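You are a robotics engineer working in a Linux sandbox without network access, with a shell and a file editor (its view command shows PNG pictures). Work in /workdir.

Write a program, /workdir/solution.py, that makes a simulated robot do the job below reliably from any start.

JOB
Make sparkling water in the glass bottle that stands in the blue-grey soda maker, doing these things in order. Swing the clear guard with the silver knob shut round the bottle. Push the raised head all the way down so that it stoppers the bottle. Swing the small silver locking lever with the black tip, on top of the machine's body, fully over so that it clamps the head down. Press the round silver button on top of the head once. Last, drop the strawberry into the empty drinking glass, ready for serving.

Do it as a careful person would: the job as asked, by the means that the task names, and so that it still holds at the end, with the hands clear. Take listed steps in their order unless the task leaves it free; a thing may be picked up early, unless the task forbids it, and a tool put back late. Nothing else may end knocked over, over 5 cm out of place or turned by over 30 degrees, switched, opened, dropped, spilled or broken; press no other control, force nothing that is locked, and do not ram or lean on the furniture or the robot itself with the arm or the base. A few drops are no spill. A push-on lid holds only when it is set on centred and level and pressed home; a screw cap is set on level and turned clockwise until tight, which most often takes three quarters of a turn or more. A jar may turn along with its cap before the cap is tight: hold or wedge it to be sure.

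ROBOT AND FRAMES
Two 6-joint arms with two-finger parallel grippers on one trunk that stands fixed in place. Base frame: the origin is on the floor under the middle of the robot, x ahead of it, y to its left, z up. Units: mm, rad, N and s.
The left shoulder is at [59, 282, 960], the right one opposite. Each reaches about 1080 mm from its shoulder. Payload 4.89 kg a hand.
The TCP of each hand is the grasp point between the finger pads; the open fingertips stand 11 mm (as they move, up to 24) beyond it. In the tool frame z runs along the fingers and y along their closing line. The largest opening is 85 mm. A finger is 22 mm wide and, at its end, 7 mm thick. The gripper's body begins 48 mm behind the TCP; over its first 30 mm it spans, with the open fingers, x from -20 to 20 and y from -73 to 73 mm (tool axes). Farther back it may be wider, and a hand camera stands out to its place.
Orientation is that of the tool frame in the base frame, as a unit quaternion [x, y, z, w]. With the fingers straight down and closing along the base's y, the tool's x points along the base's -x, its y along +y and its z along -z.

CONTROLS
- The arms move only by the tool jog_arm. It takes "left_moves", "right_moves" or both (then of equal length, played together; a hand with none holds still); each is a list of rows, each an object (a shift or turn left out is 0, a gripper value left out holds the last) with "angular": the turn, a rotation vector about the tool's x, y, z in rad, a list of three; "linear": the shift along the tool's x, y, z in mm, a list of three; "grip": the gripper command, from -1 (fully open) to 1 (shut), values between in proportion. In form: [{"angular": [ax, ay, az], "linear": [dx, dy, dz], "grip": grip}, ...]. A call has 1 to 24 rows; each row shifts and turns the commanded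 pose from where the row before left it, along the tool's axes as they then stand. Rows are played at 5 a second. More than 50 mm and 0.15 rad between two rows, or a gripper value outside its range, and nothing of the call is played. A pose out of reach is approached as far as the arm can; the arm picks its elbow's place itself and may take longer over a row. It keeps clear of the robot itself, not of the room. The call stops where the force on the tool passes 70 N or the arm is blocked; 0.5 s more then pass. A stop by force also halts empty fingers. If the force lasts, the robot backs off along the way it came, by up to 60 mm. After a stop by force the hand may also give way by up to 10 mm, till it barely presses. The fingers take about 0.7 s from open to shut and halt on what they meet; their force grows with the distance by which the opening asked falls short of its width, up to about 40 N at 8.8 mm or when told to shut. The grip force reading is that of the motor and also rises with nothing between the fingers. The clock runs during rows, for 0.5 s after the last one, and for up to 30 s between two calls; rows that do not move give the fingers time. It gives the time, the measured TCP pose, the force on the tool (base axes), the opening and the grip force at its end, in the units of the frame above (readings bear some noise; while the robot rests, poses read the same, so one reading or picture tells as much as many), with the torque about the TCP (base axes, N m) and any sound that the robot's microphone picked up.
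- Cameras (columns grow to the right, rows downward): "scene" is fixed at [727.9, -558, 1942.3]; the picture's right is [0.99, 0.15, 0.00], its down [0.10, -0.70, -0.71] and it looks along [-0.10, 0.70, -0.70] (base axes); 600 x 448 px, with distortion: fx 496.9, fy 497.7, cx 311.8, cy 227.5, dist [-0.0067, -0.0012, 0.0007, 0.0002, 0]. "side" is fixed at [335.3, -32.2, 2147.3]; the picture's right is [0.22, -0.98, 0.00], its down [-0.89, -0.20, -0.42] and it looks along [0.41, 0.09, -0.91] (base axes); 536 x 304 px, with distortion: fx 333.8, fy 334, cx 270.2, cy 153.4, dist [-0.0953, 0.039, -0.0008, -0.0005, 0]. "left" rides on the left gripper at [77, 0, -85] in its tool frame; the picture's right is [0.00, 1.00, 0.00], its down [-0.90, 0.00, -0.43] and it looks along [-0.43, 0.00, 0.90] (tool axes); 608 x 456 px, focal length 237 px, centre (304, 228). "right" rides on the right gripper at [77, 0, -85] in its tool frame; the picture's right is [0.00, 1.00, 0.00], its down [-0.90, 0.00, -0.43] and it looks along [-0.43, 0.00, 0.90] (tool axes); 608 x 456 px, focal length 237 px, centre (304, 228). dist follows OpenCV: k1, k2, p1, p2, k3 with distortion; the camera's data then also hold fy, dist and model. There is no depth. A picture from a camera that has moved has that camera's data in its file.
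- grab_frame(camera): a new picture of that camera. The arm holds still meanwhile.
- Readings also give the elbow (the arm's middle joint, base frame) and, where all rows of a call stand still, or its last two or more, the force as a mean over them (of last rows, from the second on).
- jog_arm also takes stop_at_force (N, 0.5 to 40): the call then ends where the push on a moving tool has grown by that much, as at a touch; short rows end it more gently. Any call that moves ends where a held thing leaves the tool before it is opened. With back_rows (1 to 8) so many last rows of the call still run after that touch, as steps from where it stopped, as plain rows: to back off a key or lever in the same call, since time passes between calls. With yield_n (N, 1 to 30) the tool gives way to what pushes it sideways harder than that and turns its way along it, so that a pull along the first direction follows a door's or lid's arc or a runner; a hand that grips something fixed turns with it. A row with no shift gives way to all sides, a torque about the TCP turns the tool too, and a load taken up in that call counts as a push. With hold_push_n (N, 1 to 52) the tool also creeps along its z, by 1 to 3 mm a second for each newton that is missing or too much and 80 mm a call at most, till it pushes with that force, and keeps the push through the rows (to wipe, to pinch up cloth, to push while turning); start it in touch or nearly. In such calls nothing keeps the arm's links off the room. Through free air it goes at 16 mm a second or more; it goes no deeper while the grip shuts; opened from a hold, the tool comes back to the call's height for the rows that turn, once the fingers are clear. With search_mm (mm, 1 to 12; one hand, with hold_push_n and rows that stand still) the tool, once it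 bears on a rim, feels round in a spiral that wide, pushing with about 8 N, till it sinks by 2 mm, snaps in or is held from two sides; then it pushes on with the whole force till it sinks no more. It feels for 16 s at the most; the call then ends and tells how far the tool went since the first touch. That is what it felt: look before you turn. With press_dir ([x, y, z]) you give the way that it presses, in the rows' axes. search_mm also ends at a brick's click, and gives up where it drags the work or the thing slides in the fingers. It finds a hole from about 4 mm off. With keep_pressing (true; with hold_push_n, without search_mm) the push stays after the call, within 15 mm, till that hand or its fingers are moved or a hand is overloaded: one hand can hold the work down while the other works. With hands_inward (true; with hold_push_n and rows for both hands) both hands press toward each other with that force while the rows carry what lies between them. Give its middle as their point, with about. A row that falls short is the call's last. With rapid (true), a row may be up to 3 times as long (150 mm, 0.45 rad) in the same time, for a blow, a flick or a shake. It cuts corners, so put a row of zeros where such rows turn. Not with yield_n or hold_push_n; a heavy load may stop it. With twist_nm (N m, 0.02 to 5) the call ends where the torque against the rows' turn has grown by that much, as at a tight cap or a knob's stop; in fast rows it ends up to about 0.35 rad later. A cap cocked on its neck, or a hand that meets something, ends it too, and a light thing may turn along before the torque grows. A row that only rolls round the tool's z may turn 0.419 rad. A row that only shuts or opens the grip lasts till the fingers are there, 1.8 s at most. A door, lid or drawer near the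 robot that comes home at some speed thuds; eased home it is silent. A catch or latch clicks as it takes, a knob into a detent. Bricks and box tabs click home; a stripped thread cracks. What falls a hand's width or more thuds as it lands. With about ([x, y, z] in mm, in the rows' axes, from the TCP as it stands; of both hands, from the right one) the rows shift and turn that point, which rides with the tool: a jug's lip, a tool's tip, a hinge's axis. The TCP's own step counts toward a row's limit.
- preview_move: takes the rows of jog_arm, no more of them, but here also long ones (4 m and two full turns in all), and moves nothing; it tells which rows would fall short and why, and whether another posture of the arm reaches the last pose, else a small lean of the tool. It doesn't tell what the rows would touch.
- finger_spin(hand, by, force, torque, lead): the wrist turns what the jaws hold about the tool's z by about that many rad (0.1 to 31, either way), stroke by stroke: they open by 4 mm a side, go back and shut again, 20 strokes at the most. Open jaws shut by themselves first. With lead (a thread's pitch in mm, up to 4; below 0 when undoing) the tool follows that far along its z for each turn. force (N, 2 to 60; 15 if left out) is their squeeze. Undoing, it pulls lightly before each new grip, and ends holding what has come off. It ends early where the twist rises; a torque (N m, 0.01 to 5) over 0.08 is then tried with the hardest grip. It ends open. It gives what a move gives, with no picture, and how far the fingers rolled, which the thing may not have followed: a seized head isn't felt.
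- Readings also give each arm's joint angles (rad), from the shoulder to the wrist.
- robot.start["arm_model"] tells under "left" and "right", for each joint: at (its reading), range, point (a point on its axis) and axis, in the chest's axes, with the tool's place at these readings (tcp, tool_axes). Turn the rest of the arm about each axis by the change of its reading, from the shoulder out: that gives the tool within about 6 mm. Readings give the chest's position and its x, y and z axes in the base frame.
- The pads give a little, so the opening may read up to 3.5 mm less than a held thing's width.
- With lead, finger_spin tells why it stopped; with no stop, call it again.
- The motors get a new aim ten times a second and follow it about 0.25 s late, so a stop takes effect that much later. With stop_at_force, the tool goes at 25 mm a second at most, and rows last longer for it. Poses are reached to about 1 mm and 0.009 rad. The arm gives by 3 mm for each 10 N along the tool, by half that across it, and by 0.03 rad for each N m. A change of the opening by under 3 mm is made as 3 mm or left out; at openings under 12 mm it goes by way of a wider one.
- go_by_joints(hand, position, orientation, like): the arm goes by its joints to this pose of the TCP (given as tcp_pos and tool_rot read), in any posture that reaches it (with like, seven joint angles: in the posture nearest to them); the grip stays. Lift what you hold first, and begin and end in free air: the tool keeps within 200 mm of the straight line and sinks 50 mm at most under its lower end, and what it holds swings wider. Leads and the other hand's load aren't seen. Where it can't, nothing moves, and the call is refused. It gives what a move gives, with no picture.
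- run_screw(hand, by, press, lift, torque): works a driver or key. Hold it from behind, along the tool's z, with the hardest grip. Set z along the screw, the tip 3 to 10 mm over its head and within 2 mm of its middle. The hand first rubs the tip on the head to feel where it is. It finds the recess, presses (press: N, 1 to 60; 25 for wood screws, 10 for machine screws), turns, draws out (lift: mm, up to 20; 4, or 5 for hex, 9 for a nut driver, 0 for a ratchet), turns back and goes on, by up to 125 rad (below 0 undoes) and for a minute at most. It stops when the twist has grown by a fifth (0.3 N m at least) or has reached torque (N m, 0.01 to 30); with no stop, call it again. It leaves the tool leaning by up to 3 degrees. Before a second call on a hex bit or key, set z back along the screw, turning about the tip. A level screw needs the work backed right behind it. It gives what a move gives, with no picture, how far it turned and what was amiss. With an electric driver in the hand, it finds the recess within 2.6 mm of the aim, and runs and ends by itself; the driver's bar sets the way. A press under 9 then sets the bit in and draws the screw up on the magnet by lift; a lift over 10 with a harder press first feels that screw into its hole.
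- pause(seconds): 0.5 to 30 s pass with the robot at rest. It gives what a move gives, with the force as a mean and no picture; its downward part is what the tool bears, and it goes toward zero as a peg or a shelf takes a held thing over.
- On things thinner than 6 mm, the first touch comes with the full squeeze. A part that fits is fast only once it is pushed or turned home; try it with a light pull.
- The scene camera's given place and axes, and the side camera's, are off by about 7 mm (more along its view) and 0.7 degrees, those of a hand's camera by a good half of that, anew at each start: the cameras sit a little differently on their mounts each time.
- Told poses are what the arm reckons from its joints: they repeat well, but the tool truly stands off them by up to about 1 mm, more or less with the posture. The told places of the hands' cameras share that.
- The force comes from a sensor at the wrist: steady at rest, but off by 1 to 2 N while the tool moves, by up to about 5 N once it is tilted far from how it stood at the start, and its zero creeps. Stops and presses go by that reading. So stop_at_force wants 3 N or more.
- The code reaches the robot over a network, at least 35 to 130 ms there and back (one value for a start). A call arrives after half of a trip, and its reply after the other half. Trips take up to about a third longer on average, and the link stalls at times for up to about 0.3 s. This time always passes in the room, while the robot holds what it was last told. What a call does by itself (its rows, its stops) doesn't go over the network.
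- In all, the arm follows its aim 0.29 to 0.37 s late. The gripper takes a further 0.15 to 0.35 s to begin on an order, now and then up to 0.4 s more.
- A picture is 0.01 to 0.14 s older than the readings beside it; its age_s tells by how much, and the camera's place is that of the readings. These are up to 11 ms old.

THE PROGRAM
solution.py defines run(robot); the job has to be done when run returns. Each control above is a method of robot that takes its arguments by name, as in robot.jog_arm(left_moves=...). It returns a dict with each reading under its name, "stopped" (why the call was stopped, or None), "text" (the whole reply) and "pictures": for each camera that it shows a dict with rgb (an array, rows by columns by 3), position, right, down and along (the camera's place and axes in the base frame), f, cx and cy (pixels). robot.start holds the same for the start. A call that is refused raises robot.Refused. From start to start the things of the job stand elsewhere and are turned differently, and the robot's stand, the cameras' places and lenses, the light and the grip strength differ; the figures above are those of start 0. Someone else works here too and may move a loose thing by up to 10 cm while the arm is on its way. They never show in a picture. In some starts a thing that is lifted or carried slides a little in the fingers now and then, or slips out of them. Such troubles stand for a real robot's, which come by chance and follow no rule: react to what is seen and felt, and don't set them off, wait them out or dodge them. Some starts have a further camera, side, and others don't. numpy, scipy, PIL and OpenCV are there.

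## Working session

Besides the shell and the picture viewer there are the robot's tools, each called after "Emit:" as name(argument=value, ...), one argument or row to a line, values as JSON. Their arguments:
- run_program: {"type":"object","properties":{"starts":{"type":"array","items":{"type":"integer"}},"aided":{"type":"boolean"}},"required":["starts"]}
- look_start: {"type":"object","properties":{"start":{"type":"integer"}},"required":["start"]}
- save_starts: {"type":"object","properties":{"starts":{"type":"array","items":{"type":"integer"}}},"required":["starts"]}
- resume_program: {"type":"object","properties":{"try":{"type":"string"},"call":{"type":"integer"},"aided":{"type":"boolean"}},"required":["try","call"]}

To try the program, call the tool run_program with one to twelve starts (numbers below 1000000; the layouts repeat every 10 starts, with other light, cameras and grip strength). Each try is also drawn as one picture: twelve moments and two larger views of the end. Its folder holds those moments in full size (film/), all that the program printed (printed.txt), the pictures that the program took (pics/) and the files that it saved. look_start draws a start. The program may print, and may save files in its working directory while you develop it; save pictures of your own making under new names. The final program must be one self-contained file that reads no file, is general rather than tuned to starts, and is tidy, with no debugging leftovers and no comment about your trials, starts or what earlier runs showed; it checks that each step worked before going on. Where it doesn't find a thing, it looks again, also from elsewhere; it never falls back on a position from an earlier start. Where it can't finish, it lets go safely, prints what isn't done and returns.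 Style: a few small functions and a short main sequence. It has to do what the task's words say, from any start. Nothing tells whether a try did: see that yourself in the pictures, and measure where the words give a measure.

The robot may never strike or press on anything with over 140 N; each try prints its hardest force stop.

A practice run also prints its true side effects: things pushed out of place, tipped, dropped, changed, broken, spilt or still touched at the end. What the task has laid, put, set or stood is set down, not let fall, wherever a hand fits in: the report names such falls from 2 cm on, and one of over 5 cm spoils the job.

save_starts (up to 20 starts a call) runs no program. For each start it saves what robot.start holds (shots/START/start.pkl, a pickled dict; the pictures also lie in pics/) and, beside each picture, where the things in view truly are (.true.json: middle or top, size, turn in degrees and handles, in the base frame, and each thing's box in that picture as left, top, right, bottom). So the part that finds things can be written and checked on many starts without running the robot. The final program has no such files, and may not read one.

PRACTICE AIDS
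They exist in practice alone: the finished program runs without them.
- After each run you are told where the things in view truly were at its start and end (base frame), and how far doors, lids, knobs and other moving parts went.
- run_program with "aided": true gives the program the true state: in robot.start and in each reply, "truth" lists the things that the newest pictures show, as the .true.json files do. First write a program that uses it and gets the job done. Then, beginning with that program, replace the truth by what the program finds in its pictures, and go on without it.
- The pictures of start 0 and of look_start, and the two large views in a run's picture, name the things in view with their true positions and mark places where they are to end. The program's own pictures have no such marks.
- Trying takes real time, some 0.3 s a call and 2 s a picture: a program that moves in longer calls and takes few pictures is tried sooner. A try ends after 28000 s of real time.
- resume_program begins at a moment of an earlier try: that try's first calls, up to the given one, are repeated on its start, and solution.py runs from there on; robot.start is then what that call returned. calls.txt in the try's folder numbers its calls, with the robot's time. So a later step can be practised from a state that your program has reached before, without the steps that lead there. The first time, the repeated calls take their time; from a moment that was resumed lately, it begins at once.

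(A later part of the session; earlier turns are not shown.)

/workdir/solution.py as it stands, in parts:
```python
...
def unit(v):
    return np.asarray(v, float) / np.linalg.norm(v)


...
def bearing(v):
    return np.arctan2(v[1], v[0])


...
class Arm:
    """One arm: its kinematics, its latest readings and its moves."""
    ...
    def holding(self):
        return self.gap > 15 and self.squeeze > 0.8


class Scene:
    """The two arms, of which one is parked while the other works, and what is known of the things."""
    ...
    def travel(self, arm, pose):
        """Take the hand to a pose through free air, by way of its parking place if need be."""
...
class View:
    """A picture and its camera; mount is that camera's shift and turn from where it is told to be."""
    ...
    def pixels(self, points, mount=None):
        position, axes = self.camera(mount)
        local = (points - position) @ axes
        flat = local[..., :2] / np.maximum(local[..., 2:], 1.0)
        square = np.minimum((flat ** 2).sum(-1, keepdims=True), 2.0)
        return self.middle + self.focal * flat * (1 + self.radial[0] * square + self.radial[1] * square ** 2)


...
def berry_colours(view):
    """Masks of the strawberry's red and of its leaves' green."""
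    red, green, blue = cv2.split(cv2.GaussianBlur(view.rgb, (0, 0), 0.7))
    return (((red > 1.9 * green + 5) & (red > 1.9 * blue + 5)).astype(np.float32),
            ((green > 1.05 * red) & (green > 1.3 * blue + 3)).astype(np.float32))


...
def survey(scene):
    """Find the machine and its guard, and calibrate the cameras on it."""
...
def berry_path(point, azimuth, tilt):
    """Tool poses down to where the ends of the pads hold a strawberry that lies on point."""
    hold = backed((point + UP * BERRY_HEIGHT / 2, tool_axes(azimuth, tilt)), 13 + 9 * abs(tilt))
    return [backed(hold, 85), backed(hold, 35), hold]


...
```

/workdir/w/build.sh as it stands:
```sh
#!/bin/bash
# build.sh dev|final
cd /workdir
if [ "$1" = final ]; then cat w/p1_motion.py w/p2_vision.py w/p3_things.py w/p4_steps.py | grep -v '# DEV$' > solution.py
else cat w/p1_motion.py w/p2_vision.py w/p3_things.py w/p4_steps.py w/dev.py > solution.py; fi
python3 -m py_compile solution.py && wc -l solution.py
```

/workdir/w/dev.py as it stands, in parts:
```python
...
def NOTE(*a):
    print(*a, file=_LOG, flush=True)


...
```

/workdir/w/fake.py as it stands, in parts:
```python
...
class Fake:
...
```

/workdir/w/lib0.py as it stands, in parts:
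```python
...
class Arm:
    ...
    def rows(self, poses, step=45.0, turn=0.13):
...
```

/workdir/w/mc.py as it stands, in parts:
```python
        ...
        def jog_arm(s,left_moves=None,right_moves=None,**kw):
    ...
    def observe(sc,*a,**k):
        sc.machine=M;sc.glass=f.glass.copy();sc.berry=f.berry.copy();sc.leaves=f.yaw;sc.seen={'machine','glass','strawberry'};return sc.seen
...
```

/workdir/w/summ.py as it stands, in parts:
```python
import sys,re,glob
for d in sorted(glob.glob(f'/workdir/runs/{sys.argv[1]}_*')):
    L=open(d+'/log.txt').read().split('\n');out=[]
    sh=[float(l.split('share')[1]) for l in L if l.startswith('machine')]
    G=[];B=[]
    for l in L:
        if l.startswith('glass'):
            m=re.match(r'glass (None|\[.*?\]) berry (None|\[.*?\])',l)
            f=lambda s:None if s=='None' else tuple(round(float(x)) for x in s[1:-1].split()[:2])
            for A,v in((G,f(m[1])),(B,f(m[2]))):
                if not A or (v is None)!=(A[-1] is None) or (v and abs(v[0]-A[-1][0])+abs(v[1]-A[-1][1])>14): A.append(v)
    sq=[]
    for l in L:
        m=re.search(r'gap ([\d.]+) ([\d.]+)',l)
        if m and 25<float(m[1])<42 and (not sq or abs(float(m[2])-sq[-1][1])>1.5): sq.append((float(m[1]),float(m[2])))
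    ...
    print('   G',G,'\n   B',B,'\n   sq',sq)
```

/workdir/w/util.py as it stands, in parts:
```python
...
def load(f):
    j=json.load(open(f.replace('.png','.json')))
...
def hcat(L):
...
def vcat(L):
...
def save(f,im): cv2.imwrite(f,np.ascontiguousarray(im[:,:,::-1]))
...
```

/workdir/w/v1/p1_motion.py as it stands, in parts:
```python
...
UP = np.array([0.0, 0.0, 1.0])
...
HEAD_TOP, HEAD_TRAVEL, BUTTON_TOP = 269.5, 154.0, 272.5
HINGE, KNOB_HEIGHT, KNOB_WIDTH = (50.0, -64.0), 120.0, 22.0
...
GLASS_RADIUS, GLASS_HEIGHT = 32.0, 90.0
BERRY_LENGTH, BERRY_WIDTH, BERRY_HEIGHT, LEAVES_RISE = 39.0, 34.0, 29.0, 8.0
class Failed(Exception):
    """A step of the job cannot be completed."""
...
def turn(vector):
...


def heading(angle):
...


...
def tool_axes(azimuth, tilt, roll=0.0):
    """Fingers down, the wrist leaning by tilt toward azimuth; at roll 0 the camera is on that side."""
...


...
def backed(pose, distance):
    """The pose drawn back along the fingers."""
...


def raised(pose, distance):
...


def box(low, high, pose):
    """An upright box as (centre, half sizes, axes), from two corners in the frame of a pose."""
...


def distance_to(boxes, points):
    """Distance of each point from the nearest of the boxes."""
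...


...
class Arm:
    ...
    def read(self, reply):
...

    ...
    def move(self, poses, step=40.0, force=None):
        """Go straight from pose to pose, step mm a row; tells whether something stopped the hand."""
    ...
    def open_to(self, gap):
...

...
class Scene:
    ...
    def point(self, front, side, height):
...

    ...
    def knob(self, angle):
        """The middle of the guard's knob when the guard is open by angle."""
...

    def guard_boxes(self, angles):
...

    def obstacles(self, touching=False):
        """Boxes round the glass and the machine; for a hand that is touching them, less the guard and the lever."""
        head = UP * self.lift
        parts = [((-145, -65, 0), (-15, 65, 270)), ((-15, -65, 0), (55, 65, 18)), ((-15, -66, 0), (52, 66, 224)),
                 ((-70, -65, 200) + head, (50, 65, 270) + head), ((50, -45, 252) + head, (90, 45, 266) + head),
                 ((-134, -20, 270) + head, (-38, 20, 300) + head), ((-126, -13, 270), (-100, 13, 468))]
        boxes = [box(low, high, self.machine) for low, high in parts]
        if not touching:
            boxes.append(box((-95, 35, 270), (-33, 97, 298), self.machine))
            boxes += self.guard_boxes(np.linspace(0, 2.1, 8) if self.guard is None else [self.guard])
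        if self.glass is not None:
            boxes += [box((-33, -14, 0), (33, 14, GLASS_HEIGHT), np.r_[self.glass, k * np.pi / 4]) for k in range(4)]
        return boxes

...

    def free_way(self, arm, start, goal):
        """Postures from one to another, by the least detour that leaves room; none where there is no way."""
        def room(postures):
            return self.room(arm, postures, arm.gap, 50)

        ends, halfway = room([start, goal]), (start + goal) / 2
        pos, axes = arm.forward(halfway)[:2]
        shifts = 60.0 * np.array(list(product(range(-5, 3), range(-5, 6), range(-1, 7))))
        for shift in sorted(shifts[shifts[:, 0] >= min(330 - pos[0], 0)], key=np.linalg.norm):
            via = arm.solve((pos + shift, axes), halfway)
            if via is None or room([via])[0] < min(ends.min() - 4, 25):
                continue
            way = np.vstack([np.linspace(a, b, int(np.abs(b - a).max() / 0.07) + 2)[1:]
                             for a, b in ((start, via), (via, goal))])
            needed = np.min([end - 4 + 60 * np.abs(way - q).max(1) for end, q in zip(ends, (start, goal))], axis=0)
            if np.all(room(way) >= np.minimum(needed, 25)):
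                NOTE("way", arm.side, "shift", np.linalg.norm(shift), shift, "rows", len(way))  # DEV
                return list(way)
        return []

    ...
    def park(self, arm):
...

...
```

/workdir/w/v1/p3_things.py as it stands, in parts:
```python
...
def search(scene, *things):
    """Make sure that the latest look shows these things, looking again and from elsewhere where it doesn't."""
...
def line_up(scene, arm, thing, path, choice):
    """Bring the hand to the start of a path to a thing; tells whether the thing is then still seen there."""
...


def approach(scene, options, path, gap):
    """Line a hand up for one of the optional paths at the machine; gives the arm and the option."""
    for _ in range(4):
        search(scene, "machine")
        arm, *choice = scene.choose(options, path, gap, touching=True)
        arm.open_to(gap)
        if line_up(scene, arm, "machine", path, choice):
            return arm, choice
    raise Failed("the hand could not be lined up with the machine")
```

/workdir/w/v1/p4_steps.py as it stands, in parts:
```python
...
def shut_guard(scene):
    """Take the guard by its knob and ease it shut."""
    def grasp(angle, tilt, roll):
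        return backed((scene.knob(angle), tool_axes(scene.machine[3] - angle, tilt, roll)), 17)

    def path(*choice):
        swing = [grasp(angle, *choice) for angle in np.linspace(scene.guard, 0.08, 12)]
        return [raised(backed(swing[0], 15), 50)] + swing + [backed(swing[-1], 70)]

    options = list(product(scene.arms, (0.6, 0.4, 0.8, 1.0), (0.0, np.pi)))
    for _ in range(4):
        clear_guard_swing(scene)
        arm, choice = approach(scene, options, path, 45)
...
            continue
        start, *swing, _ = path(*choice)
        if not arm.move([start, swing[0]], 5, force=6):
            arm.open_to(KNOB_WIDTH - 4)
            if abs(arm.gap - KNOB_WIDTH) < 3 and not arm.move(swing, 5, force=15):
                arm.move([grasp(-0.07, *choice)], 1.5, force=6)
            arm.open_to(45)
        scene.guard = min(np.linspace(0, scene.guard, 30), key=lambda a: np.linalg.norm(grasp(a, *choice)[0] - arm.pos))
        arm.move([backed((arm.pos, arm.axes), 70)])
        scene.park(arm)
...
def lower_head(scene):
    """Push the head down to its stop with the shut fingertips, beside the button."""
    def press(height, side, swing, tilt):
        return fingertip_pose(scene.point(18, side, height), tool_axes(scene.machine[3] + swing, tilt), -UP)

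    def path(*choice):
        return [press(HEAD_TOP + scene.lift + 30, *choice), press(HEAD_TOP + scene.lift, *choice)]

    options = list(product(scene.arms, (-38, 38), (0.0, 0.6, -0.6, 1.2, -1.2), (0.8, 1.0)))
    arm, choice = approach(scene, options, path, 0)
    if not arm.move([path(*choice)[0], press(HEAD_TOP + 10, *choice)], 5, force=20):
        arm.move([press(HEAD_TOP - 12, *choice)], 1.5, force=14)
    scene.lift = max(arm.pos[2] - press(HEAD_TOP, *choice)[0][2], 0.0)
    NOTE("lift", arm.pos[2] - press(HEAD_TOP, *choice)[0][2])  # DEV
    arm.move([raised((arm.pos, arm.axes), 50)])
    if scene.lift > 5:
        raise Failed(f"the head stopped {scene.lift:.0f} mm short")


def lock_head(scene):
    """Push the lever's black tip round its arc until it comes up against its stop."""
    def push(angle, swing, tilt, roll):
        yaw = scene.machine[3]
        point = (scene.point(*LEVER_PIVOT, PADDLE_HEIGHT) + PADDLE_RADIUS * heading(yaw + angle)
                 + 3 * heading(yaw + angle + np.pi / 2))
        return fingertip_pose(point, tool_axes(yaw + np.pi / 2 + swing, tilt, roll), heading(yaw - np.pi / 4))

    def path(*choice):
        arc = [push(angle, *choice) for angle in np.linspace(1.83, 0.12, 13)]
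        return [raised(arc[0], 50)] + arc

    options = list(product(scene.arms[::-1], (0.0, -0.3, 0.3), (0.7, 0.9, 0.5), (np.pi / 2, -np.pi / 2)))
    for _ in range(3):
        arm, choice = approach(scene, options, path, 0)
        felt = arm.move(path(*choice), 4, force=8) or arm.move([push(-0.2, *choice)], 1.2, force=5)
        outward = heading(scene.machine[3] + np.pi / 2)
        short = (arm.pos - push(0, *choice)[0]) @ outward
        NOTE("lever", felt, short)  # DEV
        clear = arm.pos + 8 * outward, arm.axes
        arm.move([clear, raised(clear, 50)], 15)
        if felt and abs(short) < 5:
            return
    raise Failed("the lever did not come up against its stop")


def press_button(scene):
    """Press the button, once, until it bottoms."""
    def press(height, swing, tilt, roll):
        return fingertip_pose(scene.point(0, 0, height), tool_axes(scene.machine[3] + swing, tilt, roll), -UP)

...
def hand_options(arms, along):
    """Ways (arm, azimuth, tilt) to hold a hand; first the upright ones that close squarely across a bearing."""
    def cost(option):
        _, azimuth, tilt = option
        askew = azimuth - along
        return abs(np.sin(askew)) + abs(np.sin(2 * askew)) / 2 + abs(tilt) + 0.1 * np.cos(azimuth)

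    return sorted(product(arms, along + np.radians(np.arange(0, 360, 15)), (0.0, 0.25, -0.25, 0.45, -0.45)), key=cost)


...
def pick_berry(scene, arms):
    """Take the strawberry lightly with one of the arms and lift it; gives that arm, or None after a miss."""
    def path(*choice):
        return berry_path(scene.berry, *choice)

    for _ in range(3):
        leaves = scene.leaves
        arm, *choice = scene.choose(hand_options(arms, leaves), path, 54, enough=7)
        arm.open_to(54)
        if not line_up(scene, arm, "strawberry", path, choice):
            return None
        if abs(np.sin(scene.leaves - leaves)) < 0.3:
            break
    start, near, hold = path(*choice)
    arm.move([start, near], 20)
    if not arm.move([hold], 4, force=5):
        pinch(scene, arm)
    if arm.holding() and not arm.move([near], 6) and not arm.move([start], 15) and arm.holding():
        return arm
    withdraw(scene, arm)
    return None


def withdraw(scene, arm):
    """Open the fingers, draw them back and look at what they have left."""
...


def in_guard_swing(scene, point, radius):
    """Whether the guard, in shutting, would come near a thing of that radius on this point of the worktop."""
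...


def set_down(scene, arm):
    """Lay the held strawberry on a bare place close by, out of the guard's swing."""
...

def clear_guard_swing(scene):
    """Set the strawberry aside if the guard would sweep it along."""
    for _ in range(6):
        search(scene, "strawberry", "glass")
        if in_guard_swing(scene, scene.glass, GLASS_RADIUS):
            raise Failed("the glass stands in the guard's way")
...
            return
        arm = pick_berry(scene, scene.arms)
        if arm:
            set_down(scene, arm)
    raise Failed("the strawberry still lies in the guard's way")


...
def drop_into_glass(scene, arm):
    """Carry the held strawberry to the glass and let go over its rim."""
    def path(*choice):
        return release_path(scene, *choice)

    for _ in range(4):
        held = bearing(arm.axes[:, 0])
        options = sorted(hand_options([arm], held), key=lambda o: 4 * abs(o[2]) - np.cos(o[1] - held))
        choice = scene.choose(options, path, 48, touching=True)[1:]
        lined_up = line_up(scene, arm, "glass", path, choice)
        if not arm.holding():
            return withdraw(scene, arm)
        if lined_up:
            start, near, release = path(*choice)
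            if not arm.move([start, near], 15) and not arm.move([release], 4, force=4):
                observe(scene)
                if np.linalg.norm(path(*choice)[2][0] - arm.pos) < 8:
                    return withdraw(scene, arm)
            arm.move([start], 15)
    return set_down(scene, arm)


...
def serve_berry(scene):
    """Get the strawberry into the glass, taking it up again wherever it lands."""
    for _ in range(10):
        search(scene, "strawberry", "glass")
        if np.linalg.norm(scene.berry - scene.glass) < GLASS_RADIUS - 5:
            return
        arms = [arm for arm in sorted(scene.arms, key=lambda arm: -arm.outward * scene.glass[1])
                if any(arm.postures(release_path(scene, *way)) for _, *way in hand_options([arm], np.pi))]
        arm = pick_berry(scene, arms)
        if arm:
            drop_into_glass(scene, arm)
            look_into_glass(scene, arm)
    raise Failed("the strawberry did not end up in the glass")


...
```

```bash
cd /workdir && python3 - <<'EOF'
def rep(a,b):
    global s
    assert s.count(a)==1,(s.count(a),a)
    s=s.replace(a,b)
p='w/p1_motion.py';s=open(p).read()
a=s.index('    def obstacles(');b=s.index('    def free_way(')
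s=s[:a]+'''    def obstacles(self, touched=None):
        """Boxes round the machine, and round the guard, the lever and the glass unless that one is to be touched."""
        head = UP * self.lift
        parts = [((-145, -65, 0), (-15, 65, 270)), ((-15, -65, 0), (55, 65, 18)), ((-15, -66, 0), (52, 66, 224)),
                 ((-70, -65, 200) + head, (50, 65, 270) + head), ((50, -45, 252) + head, (90, 45, 266) + head),
                 ((-134, -20, 270) + head, (-38, 20, 300) + head), ((-126, -13, 270), (-100, 13, 468))]
        boxes = [box(low, high, self.machine) for low, high in parts]
        if touched != "lever":
            boxes.append(box((-95, 35, 270), (-33, 97, 298), self.machine))
        if touched != "guard":
            boxes += self.guard_boxes(np.linspace(0, 2.1, 8) if self.guard is None else [self.guard])
        if touched != "glass" and self.glass is not None:
            boxes += [box((-33, -14, 0), (33, 14, GLASS_HEIGHT), np.r_[self.glass, k * np.pi / 4]) for k in range(4)]
        return boxes

    def room(self, arm, postures, gap, floor, touched=None):
        """Free room round the arm in each posture, above a floor that high; pads that touch a part need none."""
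        balls = [arm.balls(q, gap) for q in postures]
        centres, radii = np.array([b[0] for b in balls]), balls[0][1]
        other = self.other(arm)
        far_centres, far_radii = other.balls(other.home, other.gap)
        room = (np.linalg.norm(centres[:, :, None] - far_centres, axis=-1) - far_radii - 25).min(-1)
        if self.machine is not None:
            things = distance_to(self.obstacles(touched), centres)
            room = np.min([room, things, centres[..., 2] - self.machine[2] - floor], axis=0)
        return (room - radii)[:, 2 if touched in ("guard", "head", "lever") else 0:].min(1)

    def choose(self, options, path, gap, touched=None, enough=12.0):
        """The first option (arm, ...) whose path has room enough, else the one with most room."""
        best, most = None, 2.0
        for option in options:
            postures = option[0].postures(path(*option[1:]))
            room = self.room(option[0], postures, gap, -40, touched).min() if postures else 0.0
            if room > most:
                best, most = option, room
            if room >= enough:
                break
        if best is None:
            raise Failed("no arm gets there with room to spare")
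        NOTE("choose", best[0].side, np.array(best[1:]), "room", round(most))  # DEV
        return best

'''+s[b:]
open(p,'w').write(s)

p='w/p3_things.py';s=open(p).read()
rep('''def approach(scene, options, path, gap):
    """Line a hand up for one of the optional paths at the machine; gives the arm and the option."""''','''def approach(scene, part, options, path, gap):
    """Line a hand up for one of the optional paths to a part of the machine; gives the arm and the option."""''')
rep("scene.choose(options, path, gap, touching=True)","scene.choose(options, path, gap, part)")
open(p,'w').write(s)

p='w/p4_steps.py';s=open(p).read()
rep('''        arm, choice = approach(scene, options, path, 45)
        if in_guard_swing(scene, scene.berry, BERRY_LENGTH / 2):
            continue
''','''        arm, choice = approach(scene, "guard", options, path, 45)
        if in_guard_swing(scene, scene.berry, BERRY_LENGTH / 2) or in_guard_swing(scene, scene.glass, GLASS_RADIUS):
            continue
''')
a=s.index('    arm, choice = approach(scene, options, path, 0)\n    if not arm.move([path');b=s.index('def lock_head')
s=s[:a]+'''    for _ in range(3):
        arm, choice = approach(scene, "head", options, path, 0)
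        felt = (arm.move([path(*choice)[0], press(HEAD_TOP + 10, *choice)], 5, force=20)
                or arm.move([press(HEAD_TOP - 12, *choice)], 1.5, force=14))
        if felt:
            scene.lift = np.clip(arm.pos[2] - press(HEAD_TOP, *choice)[0][2], 0, HEAD_TRAVEL)
        NOTE("lift", felt, arm.pos[2] - press(HEAD_TOP, *choice)[0][2])  # DEV
        arm.move([raised((arm.pos, arm.axes), 50)])
        if scene.lift < 5:
            return
        scene.park(arm)
        observe(scene)
    raise Failed("the head did not go all the way down")


'''+s[b:]
rep('''        arm, choice = approach(scene, options, path, 0)
        felt = arm.move(path''','''        arm, choice = approach(scene, "lever", options, path, 0)
        felt = arm.move(path''')
rep('''    arm, choice = approach(scene, options, path, 0)
    arm.move(path''','''    arm, choice = approach(scene, "head", options, path, 0)
    arm.move(path''')
rep('scene.choose(options, path, 48, touching=True)','scene.choose(options, path, 48, "glass")')
rep('''    return sorted(product(arms, along + np.radians(np.arange(0, 360, 15)), (0.0, 0.25, -0.25, 0.45, -0.45)), key=cost)
''','''    tilts = 0.0, 0.25, -0.25, 0.45, -0.45, 0.7, -0.7
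    return sorted(product(arms, along + np.radians(np.arange(0, 360, 15)), tilts), key=cost)
''')
rep('''        arm, *choice = scene.choose(hand_options(arms, leaves), path, 54, enough=7)
''','''        try:
            arm, *choice = scene.choose(hand_options(arms, leaves), path, 54, enough=7)
        except Failed:
            if np.linalg.norm(scene.glass - scene.berry) > 120:
                raise
            return shift_glass(scene, scene.berry)
''')
rep('''def clear_guard_swing(scene):
    """Set the strawberry aside if the guard would sweep it along."""
    for _ in range(6):
        search(scene, "strawberry", "glass")
        if in_guard_swing(scene, scene.glass, GLASS_RADIUS):
            raise Failed("the glass stands in the guard's way")
        if not in_guard_swing(scene, scene.berry, BERRY_LENGTH / 2):
            return
        arm = pick_berry(scene, scene.arms)
        if arm:
            set_down(scene, arm)
    raise Failed("the strawberry still lies in the guard's way")
''','''def shift_glass(scene, point):
    """Stand the glass a little farther from a point, to make room there."""
    def merit(shift):
        spot = scene.glass + shift
        gaps = distance_to(scene.obstacles("glass"), spot + UP * 40), np.linalg.norm(spot - scene.berry) - 20
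        return min(*gaps, GLASS_RADIUS + 8), np.linalg.norm(spot - point)

    def path(azimuth, tilt):
        rim, axes = scene.glass + UP * GLASS_HEIGHT, tool_axes(azimuth, tilt)
        hold, there = (rim, axes), (rim + shift, axes)
        return [backed(hold, 70), hold, raised(hold, 8), raised(there, 8), raised(there, -3), backed(there, 70)]

    shift = max((45 * heading(angle) for angle in np.arange(0, 6.2, 0.2)), key=merit)
    arm, *choice = scene.choose(hand_options(scene.arms, np.pi), path, 85, "glass")
    arm.open_to(85)
    if line_up(scene, arm, "glass", path, choice):
        start, hold, *carry, down, _ = path(*choice)
        if not arm.move([start, hold], 5, force=5):
            arm.open_to(2 * GLASS_RADIUS - 4)
            stopped = arm.move(carry, 4, force=10)
            arm.move([raised((arm.pos, arm.axes), down[0][2] - arm.pos[2])], 1.5, force=4)
            arm.open_to(85)
        withdraw(scene, arm)


def clear_guard_swing(scene):
    """Set the glass and the strawberry aside if the guard would sweep them along."""
    for _ in range(8):
        search(scene, "strawberry", "glass")
        if in_guard_swing(scene, scene.glass, GLASS_RADIUS):
            shift_glass(scene, scene.point(*HINGE, 0))
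        elif in_guard_swing(scene, scene.berry, BERRY_LENGTH / 2):
            arm = pick_berry(scene, scene.arms)
            if arm:
                set_down(scene, arm)
        else:
            return
    raise Failed("the guard's way could not be cleared")
''')
s=s.replace("stopped = arm.move(carry","arm.move(carry")
rep("< GLASS_RADIUS - 5:","< GLASS_RADIUS:")
open(p,'w').write(s)
EOF
w/build.sh dev; time python3 w/mc.py 0 300
```

```text
939 solution.py
Counter()
0 of 300 failed; max cpu 6.9 max far 2 rooms<6 3 carry [174. 174. 412.]
real	3m0.583s
user	5m54.325s
sys	0m3.813s
```

```bash
cd /workdir && time python3 w/mc.py 1000 1250 wide
```

```text
1001 [580, 460] [118.0, 62.0] [225.0, 91.0] no arm gets there with room to spare. shut the guard, push the
1017 [580, 660] [-65.0, 218.0] [198.0, 78.0] no arm gets there with room to spare. shut the guard, push the
1018 [580, 610] [-70.0, 160.0] [95.0, 156.0] no arm gets there with room to spare. shut the guard, push the
1020 [580, 610] [6.0, 149.0] [165.0, 96.0] no arm gets there with room to spare. shut the guard, push the
1028 [530, 660] [195.0, 129.0] [151.0, 59.0] no arm gets there with room to spare. shut the guard, push the
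1032 [530, 660] [199.0, 183.0] [132.0, 86.0] no arm gets there with room to spare. shut the guard, push the
1038 [530, 560] [105.0, 228.0] [220.0, 45.0] no arm gets there with room to spare. shut the guard, push the
Counter({'no arm gets there with room to spare. shut the guard, push the': 56})
56 of 250 failed; max cpu 5.5 max far 3 rooms<6 2 carry [174. 174. 272.]
real	2m13.542s
user	4m23.415s
sys	0m1.196s
```

```bash
cd /workdir && cat > w/t24.py <<'EOF'
"""Which stands allow each machine step."""
import sys; sys.path.insert(0,'w')
import numpy as np
from fake import Fake
ns={};exec(open('solution.py').read().split('_LOG = open')[0],ns);ns['NOTE']=lambda *a:None
class Done(Exception):pass
def approach(sc,part,options,path,gap):
    o=sc.choose(options,path,gap,part)
    raise Done(sc.room(o[0],o[0].postures(path(*o[1:])),gap,-40,part).min(),o)
ns['approach']=approach;ns['clear_guard_swing']=lambda s:None
f=Fake(0,ns)
for yaw in map(float,sys.argv[1:]):
  print('yaw',yaw,'rows front 330..630, cols side 410..710')
  for a in range(330,631,50):
    row=[]
    for b in range(410,711,50):
        sc=ns['Scene'](f);sc.machine=np.r_[-ns['turn'](ns['UP']*np.radians(135))@[a,b,0]+[0,0,952],np.radians(yaw)];sc.guard=np.pi/2;t=''
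        for name in('shut_guard','lower_head','lock_head','press_button'):
            try: ns[name](sc)
            except Done as d: t+=d.args[1][0].side[0] if d.args[0]>=10 else str(int(d.args[0]))
            except ns['Failed']: t+='-'
            if name=='shut_guard': sc.guard=0
            if name=='lower_head': sc.lift=0
        row.append(t)
    print(a,*row)
EOF
python3 w/t24.py 135 125 145
```

```text
yaw 135.0 rows front 330..630, cols side 410..710
330 llrr llrr llrr llrr llrr llrr llrr
380 llrr llrr llrr llrr llrr llrr llrr
430 llrr llrr llrr llrr llrr llrr llrr
480 llrr llrr llrr llrr llrr llrr -lrl
530 llrr llrr llrr llrr llrr -lrr -lrl
580 llrr llrr llrr -lrr -lrr -lrr -lrl
630 llrr -lrr -lrr -lrr -lrr --rr --r-
yaw 125.0 rows front 330..630, cols side 410..710
330 llrr llrr llrr llrr llrr llrr llrr
380 llrr llrr llrr llrr llrr llrr -lrr
430 llrr llrr llrr llrr llrr -lrr -lrr
480 llrr llrr llrr llrr -lrr -lrr -lrl
530 llrr llrr llrr -lrr -lrr -lrr -lrl
580 llrr -lrr -lrr -lrr -lrr -lrr -lrl
630 -lrr -lrr -lrr -lrr -lrr -lrr --rl
yaw 145.0 rows front 330..630, cols side 410..710
330 llrr llrr llrr llrr llrr llrr llrr
380 llrr llrr llrr llrr llrr llrr llrr
430 llrr llrr llrr llrr llrr llrr llrl
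480 llrr llrr llrr llrr llrr llrr llrl
530 llrr llrr llrr llrr llrr llrr -lrl
580 llrr llrr llrr llrr llrr -lrr -lrl
630 llrr llrr llrr -lrr -lrr --rr ---l
```

```bash
cd /workdir && python3 - <<'EOF'
def rep(a,b):
    global s
    assert s.count(a)==1,(s.count(a),a)
    s=s.replace(a,b)
p='w/p4_steps.py';s=open(p).read()
rep('''    def grasp(angle, tilt, roll):
        return backed((scene.knob(angle), tool_axes(scene.machine[3] - angle, tilt, roll)), 17)
''','''    def grasp(angle, lean, tilt, roll):
        facing = scene.machine[3] - angle
        return backed((scene.knob(angle), turn(-lean * heading(facing)) @ tool_axes(facing, tilt, roll)), 17)
''')
rep("product(scene.arms, (0.6, 0.4, 0.8, 1.0), (0.0, np.pi))","product(scene.arms, (0.0, 0.4, 0.8, 1.2), (0.6, 0.4, 0.8, 1.0), (0.0, np.pi))")
open(p,'w').write(s)
EOF
w/build.sh dev; python3 w/t24.py 135 125
```

```text
940 solution.py
yaw 135.0 rows front 330..630, cols side 410..710
330 llrr llrr llrr llrr llrr llrr llrr
380 llrr llrr llrr llrr llrr llrr llrr
430 llrr llrr llrr llrr llrr llrr llrr
480 llrr llrr llrr llrr llrr llrr llrl
530 llrr llrr llrr llrr llrr llrr llrl
580 llrr llrr llrr llrr llrr llrr llrl
630 llrr llrr llrr llrr llrr l-rr l-r-
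yaw 125.0 rows front 330..630, cols side 410..710
330 llrr llrr llrr llrr llrr llrr llrr
380 llrr llrr llrr llrr llrr llrr llrr
430 llrr llrr llrr llrr llrr llrr llrr
480 llrr llrr llrr llrr llrr llrr llrl
530 llrr llrr llrr llrr llrr llrr llrl
580 llrr llrr llrr llrr llrr llrr llrl
630 llrr llrr llrr llrr llrr llrr l-rl
```

```bash
cd /workdir && cat > w/inject.py <<'EOF'


# ---- fault-injection harness (development only); PLAN is set by the caller
_BERRIES = [(559, 24), (499, 74), (436, -3), (598, -21), (601, 71), (608, 58), (521, 169), (556, -153), (441, 37), (570, 28)]
_run = run


class Wrap:
    def __init__(s, robot, noside):
        s._r, s.start = robot, dict(robot.start)
        if noside:
            s.start["pictures"] = {k: v for k, v in robot.start["pictures"].items() if k != "side"}

    def __getattr__(s, k):
        return getattr(s._r, k)


def put_glass(scene, front, side):
    for _ in range(5):
        search(scene, "glass", "strawberry")
        want = scene.point(front, side, 0)
        if np.linalg.norm(want - scene.glass) < 24:
            break
        shift_glass(scene, scene.glass - 1000 * unit(want - scene.glass))


def put_berry(scene, front, side, spin=0.0):
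    search(scene, "glass", "strawberry")
    arm = pick_berry(scene, scene.arms) or pick_berry(scene, scene.arms)
    def path(az, tilt):
        return berry_path(scene.point(front, side, 0), az, tilt)
    held = bearing(arm.axes[:, 0])
    opts = sorted(hand_options([arm], held), key=lambda o: abs(o[2]) - np.cos(o[1] - held - spin))
    a, b, c = path(*scene.choose(opts, path, 44, enough=5)[1:])
    scene.travel(arm, a); arm.move([b], 15); arm.move([c], 2, force=3); withdraw(scene, arm)


def run(robot):
    T = {t["name"]: t for t in robot.start["truth"]}
    layout = int(np.argmin([np.hypot(*np.subtract(b, T["strawberry"]["centre"][:2])) for b in _BERRIES]))
    P = PLAN[layout]; G = globals(); NOTE("PLAN", layout, P)
    robot = Wrap(robot, P.get("noside"))
    if "glass" in P or "berry" in P:
        sc = Scene(robot); survey(sc)
        if "berry" in P: put_berry(sc, *P["berry"])
        if "glass" in P: put_glass(sc, *P["glass"])
        for arm in sc.arms: sc.park(arm)
        r = robot.jog_arm(left_moves=[{}]); robot.start.update({k: v for k, v in r.items() if k.startswith(("left_", "right_"))})
        NOTE("===== prepared")
    if "lean" in P:
        _ap = approach
        G["approach"] = lambda sc, part, opts, path, gap: _ap(sc, part, [o for o in opts if part != "guard" or o[1] == P["lean"]], path, gap)
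    if "stale" in P:
        _lu, todo = line_up, dict(P["stale"])
        def lu(scene, arm, thing, path, choice):
            if thing in todo:
                d = np.array(todo.pop(thing), float); key = {"strawberry": "berry"}.get(thing, thing)
                v = getattr(scene, key).copy(); v[:2] += d; setattr(scene, key, v); NOTE("STALE", thing, d)
            return _lu(scene, arm, thing, path, choice)
        G["line_up"] = lu
    if "slip" in P:
        _jog, slips, count = Arm.jog, list(P["slip"]), [0]
        def jog(self, rows, **kw):
            if self.holding() and 25 < self.gap < 42 and slips and "grip" not in rows[0]:
                count[0] += 1
                if count[0] == slips[0][0]:
                    k = max(1, int(len(rows) * slips.pop(0)[1])); count[0] = 0; gap = self.gap
                    _jog(self, rows[:k], **kw); NOTE("SLIP at", self.pos)
                    _jog(self, [{"grip": 1 - 46 / 42.5}]); _jog(self, [{"grip": 1 - 29 / 42.5}])
                    return True
            return _jog(self, rows, **kw)
        Arm.jog = jog
    _run(robot)
EOF
cat > w/mk.sh <<'EOF'
#!/bin/bash
cd /workdir; w/build.sh dev; cat w/inject.py >> solution.py; echo "PLAN = $1" >> solution.py; python3 -m py_compile solution.py
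EOF
chmod +x w/mk.sh; w/mk.sh '{4:dict(noside=1,lean=0.4), 8:dict(noside=1,lean=0.8,stale={"strawberry":(60,70),"glass":(-70,-60)}), 7:dict(glass=(140,95)), 1:dict(slip=[(2,1.0),(3,0.5)]), 6:dict(noside=1,slip=[(3,0.6)])}'
```

```text
940 solution.py
```

Emit:
run_program(
  starts=[14,18,17,11,16],
  aided=true,
)

```text
start 14: the program ran to its end; ended at 205 s after 99 calls; force stops 0; side effects: none; picture: runs/022_start14/film.png
truly, at the start (base frame, mm): soda maker guard middle [748.0, 190.0, 1073.0], turned to 90.0 degrees (shut 0.0, open 120.0); soda maker head middle [816.0, 47.0, 1349.0], slid to 153.7 (shut 0.0, open 155.0); soda maker head lock middle [821.0, -53.0, 1231.0], turned to 90.0 degrees (shut 0.0, open 90.0); soda maker button middle [806.0, 57.0, 1377.0], slid to -0.0 (shut 0.0, open 2.0); strawberry middle [601.0, 71.0, 967.0], turned 106.0 degrees; juice glass middle [797.0, -114.0, 997.0], turned 87.0 degrees; cork middle [771.0, -219.0, 972.0], turned 135.0 degrees; carafe middle [813.0, 49.0, 1056.0], turned -135.0 degrees; paper towel roll middle [504.0, 253.0, 789.0], turned 142.0 degrees
truly, at the end (base frame, mm): soda maker guard middle [763.0, 69.0, 1073.0], turned to 0.0 degrees (shut 0.0, open 120.0); soda maker head middle [816.0, 47.0, 1196.0], slid to 0.7 (shut 0.0, open 155.0); soda maker head lock middle [821.0, -18.0, 1231.0], turned to 0.0 degrees (shut 0.0, open 90.0); soda maker button middle [806.0, 57.0, 1224.0], slid to -0.0 (shut 0.0, open 2.0); strawberry middle [800.0, -111.0, 976.0], turned 158.0 degrees; juice glass middle [797.0, -114.0, 997.0], turned 87.0 degrees
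truly, parts that move: soda maker guard turns from 0 (shut) to 120 (open) degrees: 90 at the start, -0 to 90 on the way, 0 at the end; soda maker head slides from 0 (shut) to 155 (open) mm: 153.7 at the start, -0 to 153.7 on the way, 0.7 at the end; soda maker head lock turns from 0 (shut) to 90 (open) degrees: 90 at the start, -0 to 90 on the way, 0 at the end; soda maker button slides from 0 (shut) to 2 (open) mm: -0 at the start, -0 to 2.3 on the way, -0 at the end

start 18: the program ran to its end; ended at 301 s after 151 calls; force stops 0; side effects: none; picture: runs/022_start18/film.png
truly, at the start (base frame, mm): soda maker guard middle [677.0, 120.0, 1073.0], turned to 90.0 degrees (shut 0.0, open 120.0); soda maker head middle [745.0, -24.0, 1349.0], slid to 153.7 (shut 0.0, open 155.0); soda maker head lock middle [750.0, -124.0, 1231.0], turned to 90.0 degrees (shut 0.0, open 90.0); soda maker button middle [735.0, -14.0, 1377.0], slid to -0.0 (shut 0.0, open 2.0); strawberry middle [441.0, 37.0, 967.0], turned 123.0 degrees; juice glass middle [748.0, -218.0, 997.0], turned 60.0 degrees; cork middle [700.0, -290.0, 972.0], turned 135.0 degrees; soda maker middle [767.0, -46.0, 1186.0], turned -135.0 degrees; carafe middle [742.0, -21.0, 1056.0], turned -135.0 degrees
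truly, at the end (base frame, mm): soda maker guard middle [692.0, -1.0, 1073.0], turned to 0.0 degrees (shut 0.0, open 120.0); soda maker head middle [745.0, -24.0, 1196.0], slid to 0.7 (shut 0.0, open 155.0); soda maker head lock middle [750.0, -88.0, 1231.0], turned to 0.0 degrees (shut 0.0, open 90.0); soda maker button middle [735.0, -14.0, 1224.0], slid to -0.0 (shut 0.0, open 2.0); strawberry middle [754.0, -218.0, 976.0], turned -177.0 degrees; juice glass middle [748.0, -218.0, 997.0], turned 60.0 degrees
truly, parts that move: soda maker guard turns from 0 (shut) to 120 (open) degrees: 90 at the start, -0 to 90 on the way, 0 at the end; soda maker head slides from 0 (shut) to 155 (open) mm: 153.7 at the start, -0 to 153.7 on the way, 0.7 at the end; soda maker head lock turns from 0 (shut) to 90 (open) degrees: 90 at the start, -0 to 90 on the way, 0 at the end; soda maker button slides from 0 (shut) to 2 (open) mm: -0 at the start, -0 to 2.3 on the way, -0 at the end
Stopped: the strawberry could not be found. Not done: drop the strawberry into the glass.

start 17: the program ran to its end; ended at 272 s after 163 calls; force stops 0; side effects: juice glass was pushed out of place; picture: runs/022_start17/film.png
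truly, at the start (base frame, mm): soda maker guard middle [677.0, 120.0, 1073.0], turned to 90.0 degrees (shut 0.0, open 120.0); soda maker head middle [745.0, -24.0, 1349.0], slid to 153.7 (shut 0.0, open 155.0); soda maker head lock middle [750.0, -124.0, 1231.0], turned to 90.0 degrees (shut 0.0, open 90.0); soda maker button middle [735.0, -14.0, 1377.0], slid to -0.0 (shut 0.0, open 2.0); strawberry middle [556.0, -153.0, 967.0], turned -118.0 degrees; juice glass middle [502.0, -57.0, 997.0], turned -126.0 degrees; cork middle [700.0, -290.0, 972.0], turned 135.0 degrees; soda maker middle [767.0, -46.0, 1186.0], turned -135.0 degrees; carafe middle [742.0, -21.0, 1056.0], turned -135.0 degrees
truly, at the end (base frame, mm): soda maker guard middle [692.0, -1.0, 1073.0], turned to 0.0 degrees (shut 0.0, open 120.0); soda maker head middle [745.0, -24.0, 1196.0], slid to 0.7 (shut 0.0, open 155.0); soda maker head lock middle [750.0, -88.0, 1231.0], turned to 0.0 degrees (shut 0.0, open 90.0); soda maker button middle [735.0, -14.0, 1224.0], slid to -0.0 (shut 0.0, open 2.0); strawberry middle [566.0, 12.0, 976.0], turned -131.0 degrees; juice glass middle [561.0, 9.0, 997.0], turned -128.0 degrees
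truly, parts that move: soda maker guard turns from 0 (shut) to 120 (open) degrees: 90 at the start, -0 to 90 on the way, 0 at the end; soda maker head slides from 0 (shut) to 155 (open) mm: 153.7 at the start, -0 to 153.7 on the way, 0.7 at the end; soda maker head lock turns from 0 (shut) to 90 (open) degrees: 90 at the start, -0 to 90 on the way, 0 at the end; soda maker button slides from 0 (shut) to 2 (open) mm: -0 at the start, -0 to 2.3 on the way, -0 at the end

start 11: the program ran to its end; ended at 259 s after 159 calls; force stops 0; side effects: none; picture: runs/022_start11/film.png
truly, at the start (base frame, mm): soda maker guard middle [677.0, 190.0, 1073.0], turned to 90.0 degrees (shut 0.0, open 120.0); soda maker head middle [745.0, 47.0, 1349.0], slid to 153.7 (shut 0.0, open 155.0); soda maker head lock middle [750.0, -53.0, 1231.0], turned to 90.0 degrees (shut 0.0, open 90.0); soda maker button middle [735.0, 57.0, 1377.0], slid to -0.0 (shut 0.0, open 2.0); strawberry middle [499.0, 74.0, 967.0], turned 79.0 degrees; juice glass middle [585.0, -45.0, 997.0], turned -169.0 degrees; cork middle [700.0, -219.0, 972.0], turned 135.0 degrees; carafe middle [742.0, 49.0, 1056.0], turned -135.0 degrees; soda maker middle [767.0, 25.0, 1186.0], turned -135.0 degrees; paper towel roll middle [433.0, 253.0, 789.0], turned 142.0 degrees
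truly, at the end (base frame, mm): soda maker guard middle [692.0, 70.0, 1073.0], turned to 0.0 degrees (shut 0.0, open 120.0); soda maker head middle [745.0, 48.0, 1196.0], slid to 0.7 (shut 0.0, open 155.0); soda maker head lock middle [750.0, -17.0, 1231.0], turned to 0.0 degrees (shut 0.0, open 90.0); soda maker button middle [735.0, 58.0, 1224.0], slid to -0.0 (shut 0.0, open 2.0); strawberry middle [595.0, -48.0, 971.0], turned -119.0 degrees; juice glass middle [585.0, -45.0, 997.0], turned -169.0 degrees
truly, parts that move: soda maker guard turns from 0 (shut) to 120 (open) degrees: 90 at the start, -0 to 90.1 on the way, 0 at the end; soda maker head slides from 0 (shut) to 155 (open) mm: 153.7 at the start, -0 to 153.7 on the way, 0.7 at the end; soda maker head lock turns from 0 (shut) to 90 (open) degrees: 90 at the start, -0 to 90 on the way, 0 at the end; soda maker button slides from 0 (shut) to 2 (open) mm: -0 at the start, -0 to 2.2 on the way, -0 at the end

start 16: the program ran to its end; ended at 293 s after 155 calls; force stops 0; side effects: none; picture: runs/022_start16/film.png
truly, at the start (base frame, mm): soda maker guard middle [607.0, 190.0, 1073.0], turned to 90.0 degrees (shut 0.0, open 120.0); soda maker head middle [675.0, 47.0, 1349.0], slid to 153.7 (shut 0.0, open 155.0); soda maker head lock middle [679.0, -53.0, 1231.0], turned to 90.0 degrees (shut 0.0, open 90.0); soda maker button middle [665.0, 57.0, 1377.0], slid to -0.0 (shut 0.0, open 2.0); strawberry middle [521.0, 169.0, 967.0], turned -166.0 degrees; juice glass middle [695.0, -145.0, 997.0], turned -27.0 degrees; cork middle [629.0, -219.0, 972.0], turned 135.0 degrees; carafe middle [672.0, 49.0, 1056.0], turned -135.0 degrees; soda maker middle [697.0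, 25.0, 1186.0], turned -135.0 degrees
truly, at the end (base frame, mm): soda maker guard middle [621.0, 69.0, 1073.0], turned to 0.0 degrees (shut 0.0, open 120.0); soda maker head middle [674.0, 47.0, 1196.0], slid to 0.7 (shut 0.0, open 155.0); soda maker head lock middle [679.0, -17.0, 1231.0], turned to 0.0 degrees (shut 0.0, open 90.0); soda maker button middle [664.0, 57.0, 1224.0], slid to -0.0 (shut 0.0, open 2.0); strawberry middle [693.0, -138.0, 971.0], turned 27.0 degrees; juice glass middle [695.0, -145.0, 997.0], turned -27.0 degrees
truly, parts that move: soda maker guard turns from 0 (shut) to 120 (open) degrees: 90 at the start, 0 to 90 on the way, 0 at the end; soda maker head slides from 0 (shut) to 155 (open) mm: 153.7 at the start, -0 to 153.7 on the way, 0.7 at the end; soda maker head lock turns from 0 (shut) to 90 (open) degrees: 90 at the start, -0 to 90 on the way, 0 at the end; soda maker button slides from 0 (shut) to 2 (open) mm: -0 at the start, -0 to 2.4 on the way, -0 at the end
```

```bash
cd /workdir && python3 w/summ.py 022; grep -v "^  t \|^way" runs/022_start18/log.txt | awk '/drop the straw/{f=1} f' | head -52 | cut -c1-130; ls runs/022_start18/pics/*.png | tail -32 | xargs -n1 basename | tr '\n' ' '
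```

```text
022_start11 share 0.44 cam 4 ['guard 90.0 0.48 next 0.15', 'guard 0.0 0.66 next 0.15'] lost 0 
   G [(577, -44)] 
   B [(497, 79), (489, 151), (565, 59), None, (596, -55), (601, -43)] 
   sq [(31.5, 6.4), (28.8, 0.1), (31.5, 5.5), (28.8, 0.1), (31.5, 5.8)]
022_start14 share 0.39 cam 4 ['guard 91.0 0.51 next 0.13', 'guard 0.0 0.71 next 0.37'] lost 0 
   G [(799, -118)] 
   B [(598, 73), None, (598, 73), (793, -12), (822, -66), None, (800, -103)] 
   sq [(31.7, 8.2)]
022_start16 share 0.35 cam 4 ['guard 90.0 0.47 next 0.17', 'guard 0.0 0.54 next 0.2'] lost 0 
   G [(698, -130), (696, -144), None, (696, -144)] 
   B [(518, 177), (389, 104), (689, -49), (696, -92), (701, -124), None, (698, -124)] 
   sq [(32.9, 2.2), (31.2, 9.8), (29.3, 0.1), (31.5, 5.2)]
022_start17 share 0.34 cam 4 ['guard 91.0 0.45 next 0.15', 'guard 91.0 0.49 next 0.15', 'guard 1.0 0.53 next 0.16'] lost 0 
   G [(496, -58), (532, -20), (560, 11)] 
   B [(548, -158), None, (564, 11)] 
   sq [(32.0, 5.0)]
022_start18 share 0.42 cam 4 ['guard 91.0 0.48 next 0.15', 'guard 0.0 0.53 next 0.17'] lost 0 Stopped: the strawberry could not be found. Not done: drop the strawberry into the glass.
   G [(776, -206), (748, -218), None, (748, -220)] 
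   B [(442, 44), None] 
   sq [(32.0, 5.8)]
===== drop the strawberry into the glass
choose right [2.17 0.  ] room 43
STALE strawberry [60. 70.]
machine [735.38 -14.42 950.76 134.73] share 0.42
peak 0.57 next 0.27 [0.81 0.   0.03]
peak 0.73 next 0.0 [0.   0.76 0.67]
glass [ 749.5  -217.    950.76] berry [440.12  41.65 950.76] 123
choose right [2.14 0.  ] room 43
machine [735.17 -15.57 950.76 134.01] share 0.45
peak 0.69 next 0.28 [0.8  0.   0.43]
peak 0.73 next 0.0 [0.   0.75 0.68]
glass [ 748.   -217.    950.76] berry [438.44  39.75 950.76] 124
choose right [3.19 0.25] room 14
STALE glass [-70. -60.]
machine [736.77 -16.65 950.76 134.68] share 0.47
peak 0.53 next 0.29 [0.15 0.57 0.43]
peak 0.37 next 0.35 [0.   0.53 0.  ]
glass [ 749.5  -220.    950.76] berry None False
choose right [-3.09  0.25] room 17
machine [737.02 -16.71 950.76 134.53] share 0.52
peak 0.62 next 0.29 [0.06 0.69 0.45]
peak 0.37 next 0.35 [0.   0.52 0.  ]
glass [ 748.   -220.    950.76] berry None False
machine [736.7  -16.96 950.76 134.77] share 0.49
peak 0.41 next 0.26 [0.26 0.44 0.35]
peak 0.35 next 0.32 [0.  0.5 0. ]
glass None berry None False
machine [737.12 -16.77 950.76 134.64] share 0.45
peak 0.68 next 0.26 [0.04 0.78 0.44]
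peak 0.22 next 0.0 [0.   0.32 0.  ]
glass [ 748.   -220.    950.76] berry None False
choose right [300.    3.9] room 41
machine [734.77 -15.96 950.76 134.34] share 0.7
peak 0.76 next 0.33 [0.7  0.79 0.56]
peak 0.43 next 0.0 [0.   0.62 0.  ]
glass [ 748.   -218.5   950.76] berry None False
machine [735.42 -15.01 950.76 134.54] share 0.65
peak 0.8 next 0.31 [0.81 0.78 0.38]
peak 0.0 next 0.0 [0. 0. 0.]
glass [ 749.5  -217.    950.76] berry None False
choose left [2.88 1.5 ] room 162
choose left [ 2.13 -1.5 ] room 152
choose right [-2.92 -1.5 ] room 170
choose right [-2.17  1.5 ] room 136
machine [735.4  -14.49 950.76 134.79] share 0.67
peak 0.83 next 0.38 [0.74 0.81 0.42 0.71 0.06 0.84 0.64]
peak 0.31 next 0.17 [0.   0.   0.   0.   0.   0.   0.45]
glass [ 749.5  -218.5   950.76] berry None False
choose left [2.63 1.5 ] room 185
choose left [ 1.88 -1.5 ] room 189
choose right [-2.67 -1.5 ] room 206
choose right [-1.92  1.5 ] room 160
115_right.png 116_left.png 119_scene.png 120_right.png 121_left.png 123_scene.png 124_right.png 125_left.png 127_scene.png 128_right.png 129_left.png 131_left.png 134_left.png 137_right.png 140_right.png 142_scene.png 143_right.png 144_left.png 146_left.png 149_left.png 152_right.png 155_right.png 157_scene.png 158_right.png 159_left.png 161_left.png 165_left.png 168_right.png 172_right.png 174_scene.png 175_right.png 176_left.png 
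```

```bash
cd /workdir && cat > w/t25.py <<'EOF'
import sys; sys.path.insert(0,'w')
from util import *
ns={};exec(open('solution.py').read().split('_LOG = open')[0],ns);globals().update({k:v for k,v in ns.items() if k[0]!='_'})
L=[]
for f,B in [('022_start18/pics/120_right',(754,-218,976)),('022_start18/pics/124_right',(754,-218,976)),('022_start18/pics/128_right',(754,-218,976)),('022_start18/pics/140_right',(754,-218,976)),('022_start18/pics/155_right',(754,-218,976))]:
    c=load(f'runs/{f}.png');v=View(c,np.zeros(6));B=np.array(B,float);u=v.pixels(B).astype(int);r=int(70*237/np.linalg.norm(B-v.position))
    red,green=berry_colours(v);m=np.dstack([red,green,0*red]).astype(np.uint8)*255
    cr=lambda x:cv2.resize(np.pad(x,((r,r),(r,r),(0,0)))[u[1]:u[1]+2*r,u[0]:u[0]+2*r],(240,240),interpolation=cv2.INTER_NEAREST)
    L.append(vcat([cr(c['rgb']),cr(m)]))
save('w/o.png',hcat(L))
EOF
python3 w/t25.py
```

```text
(no output)
```

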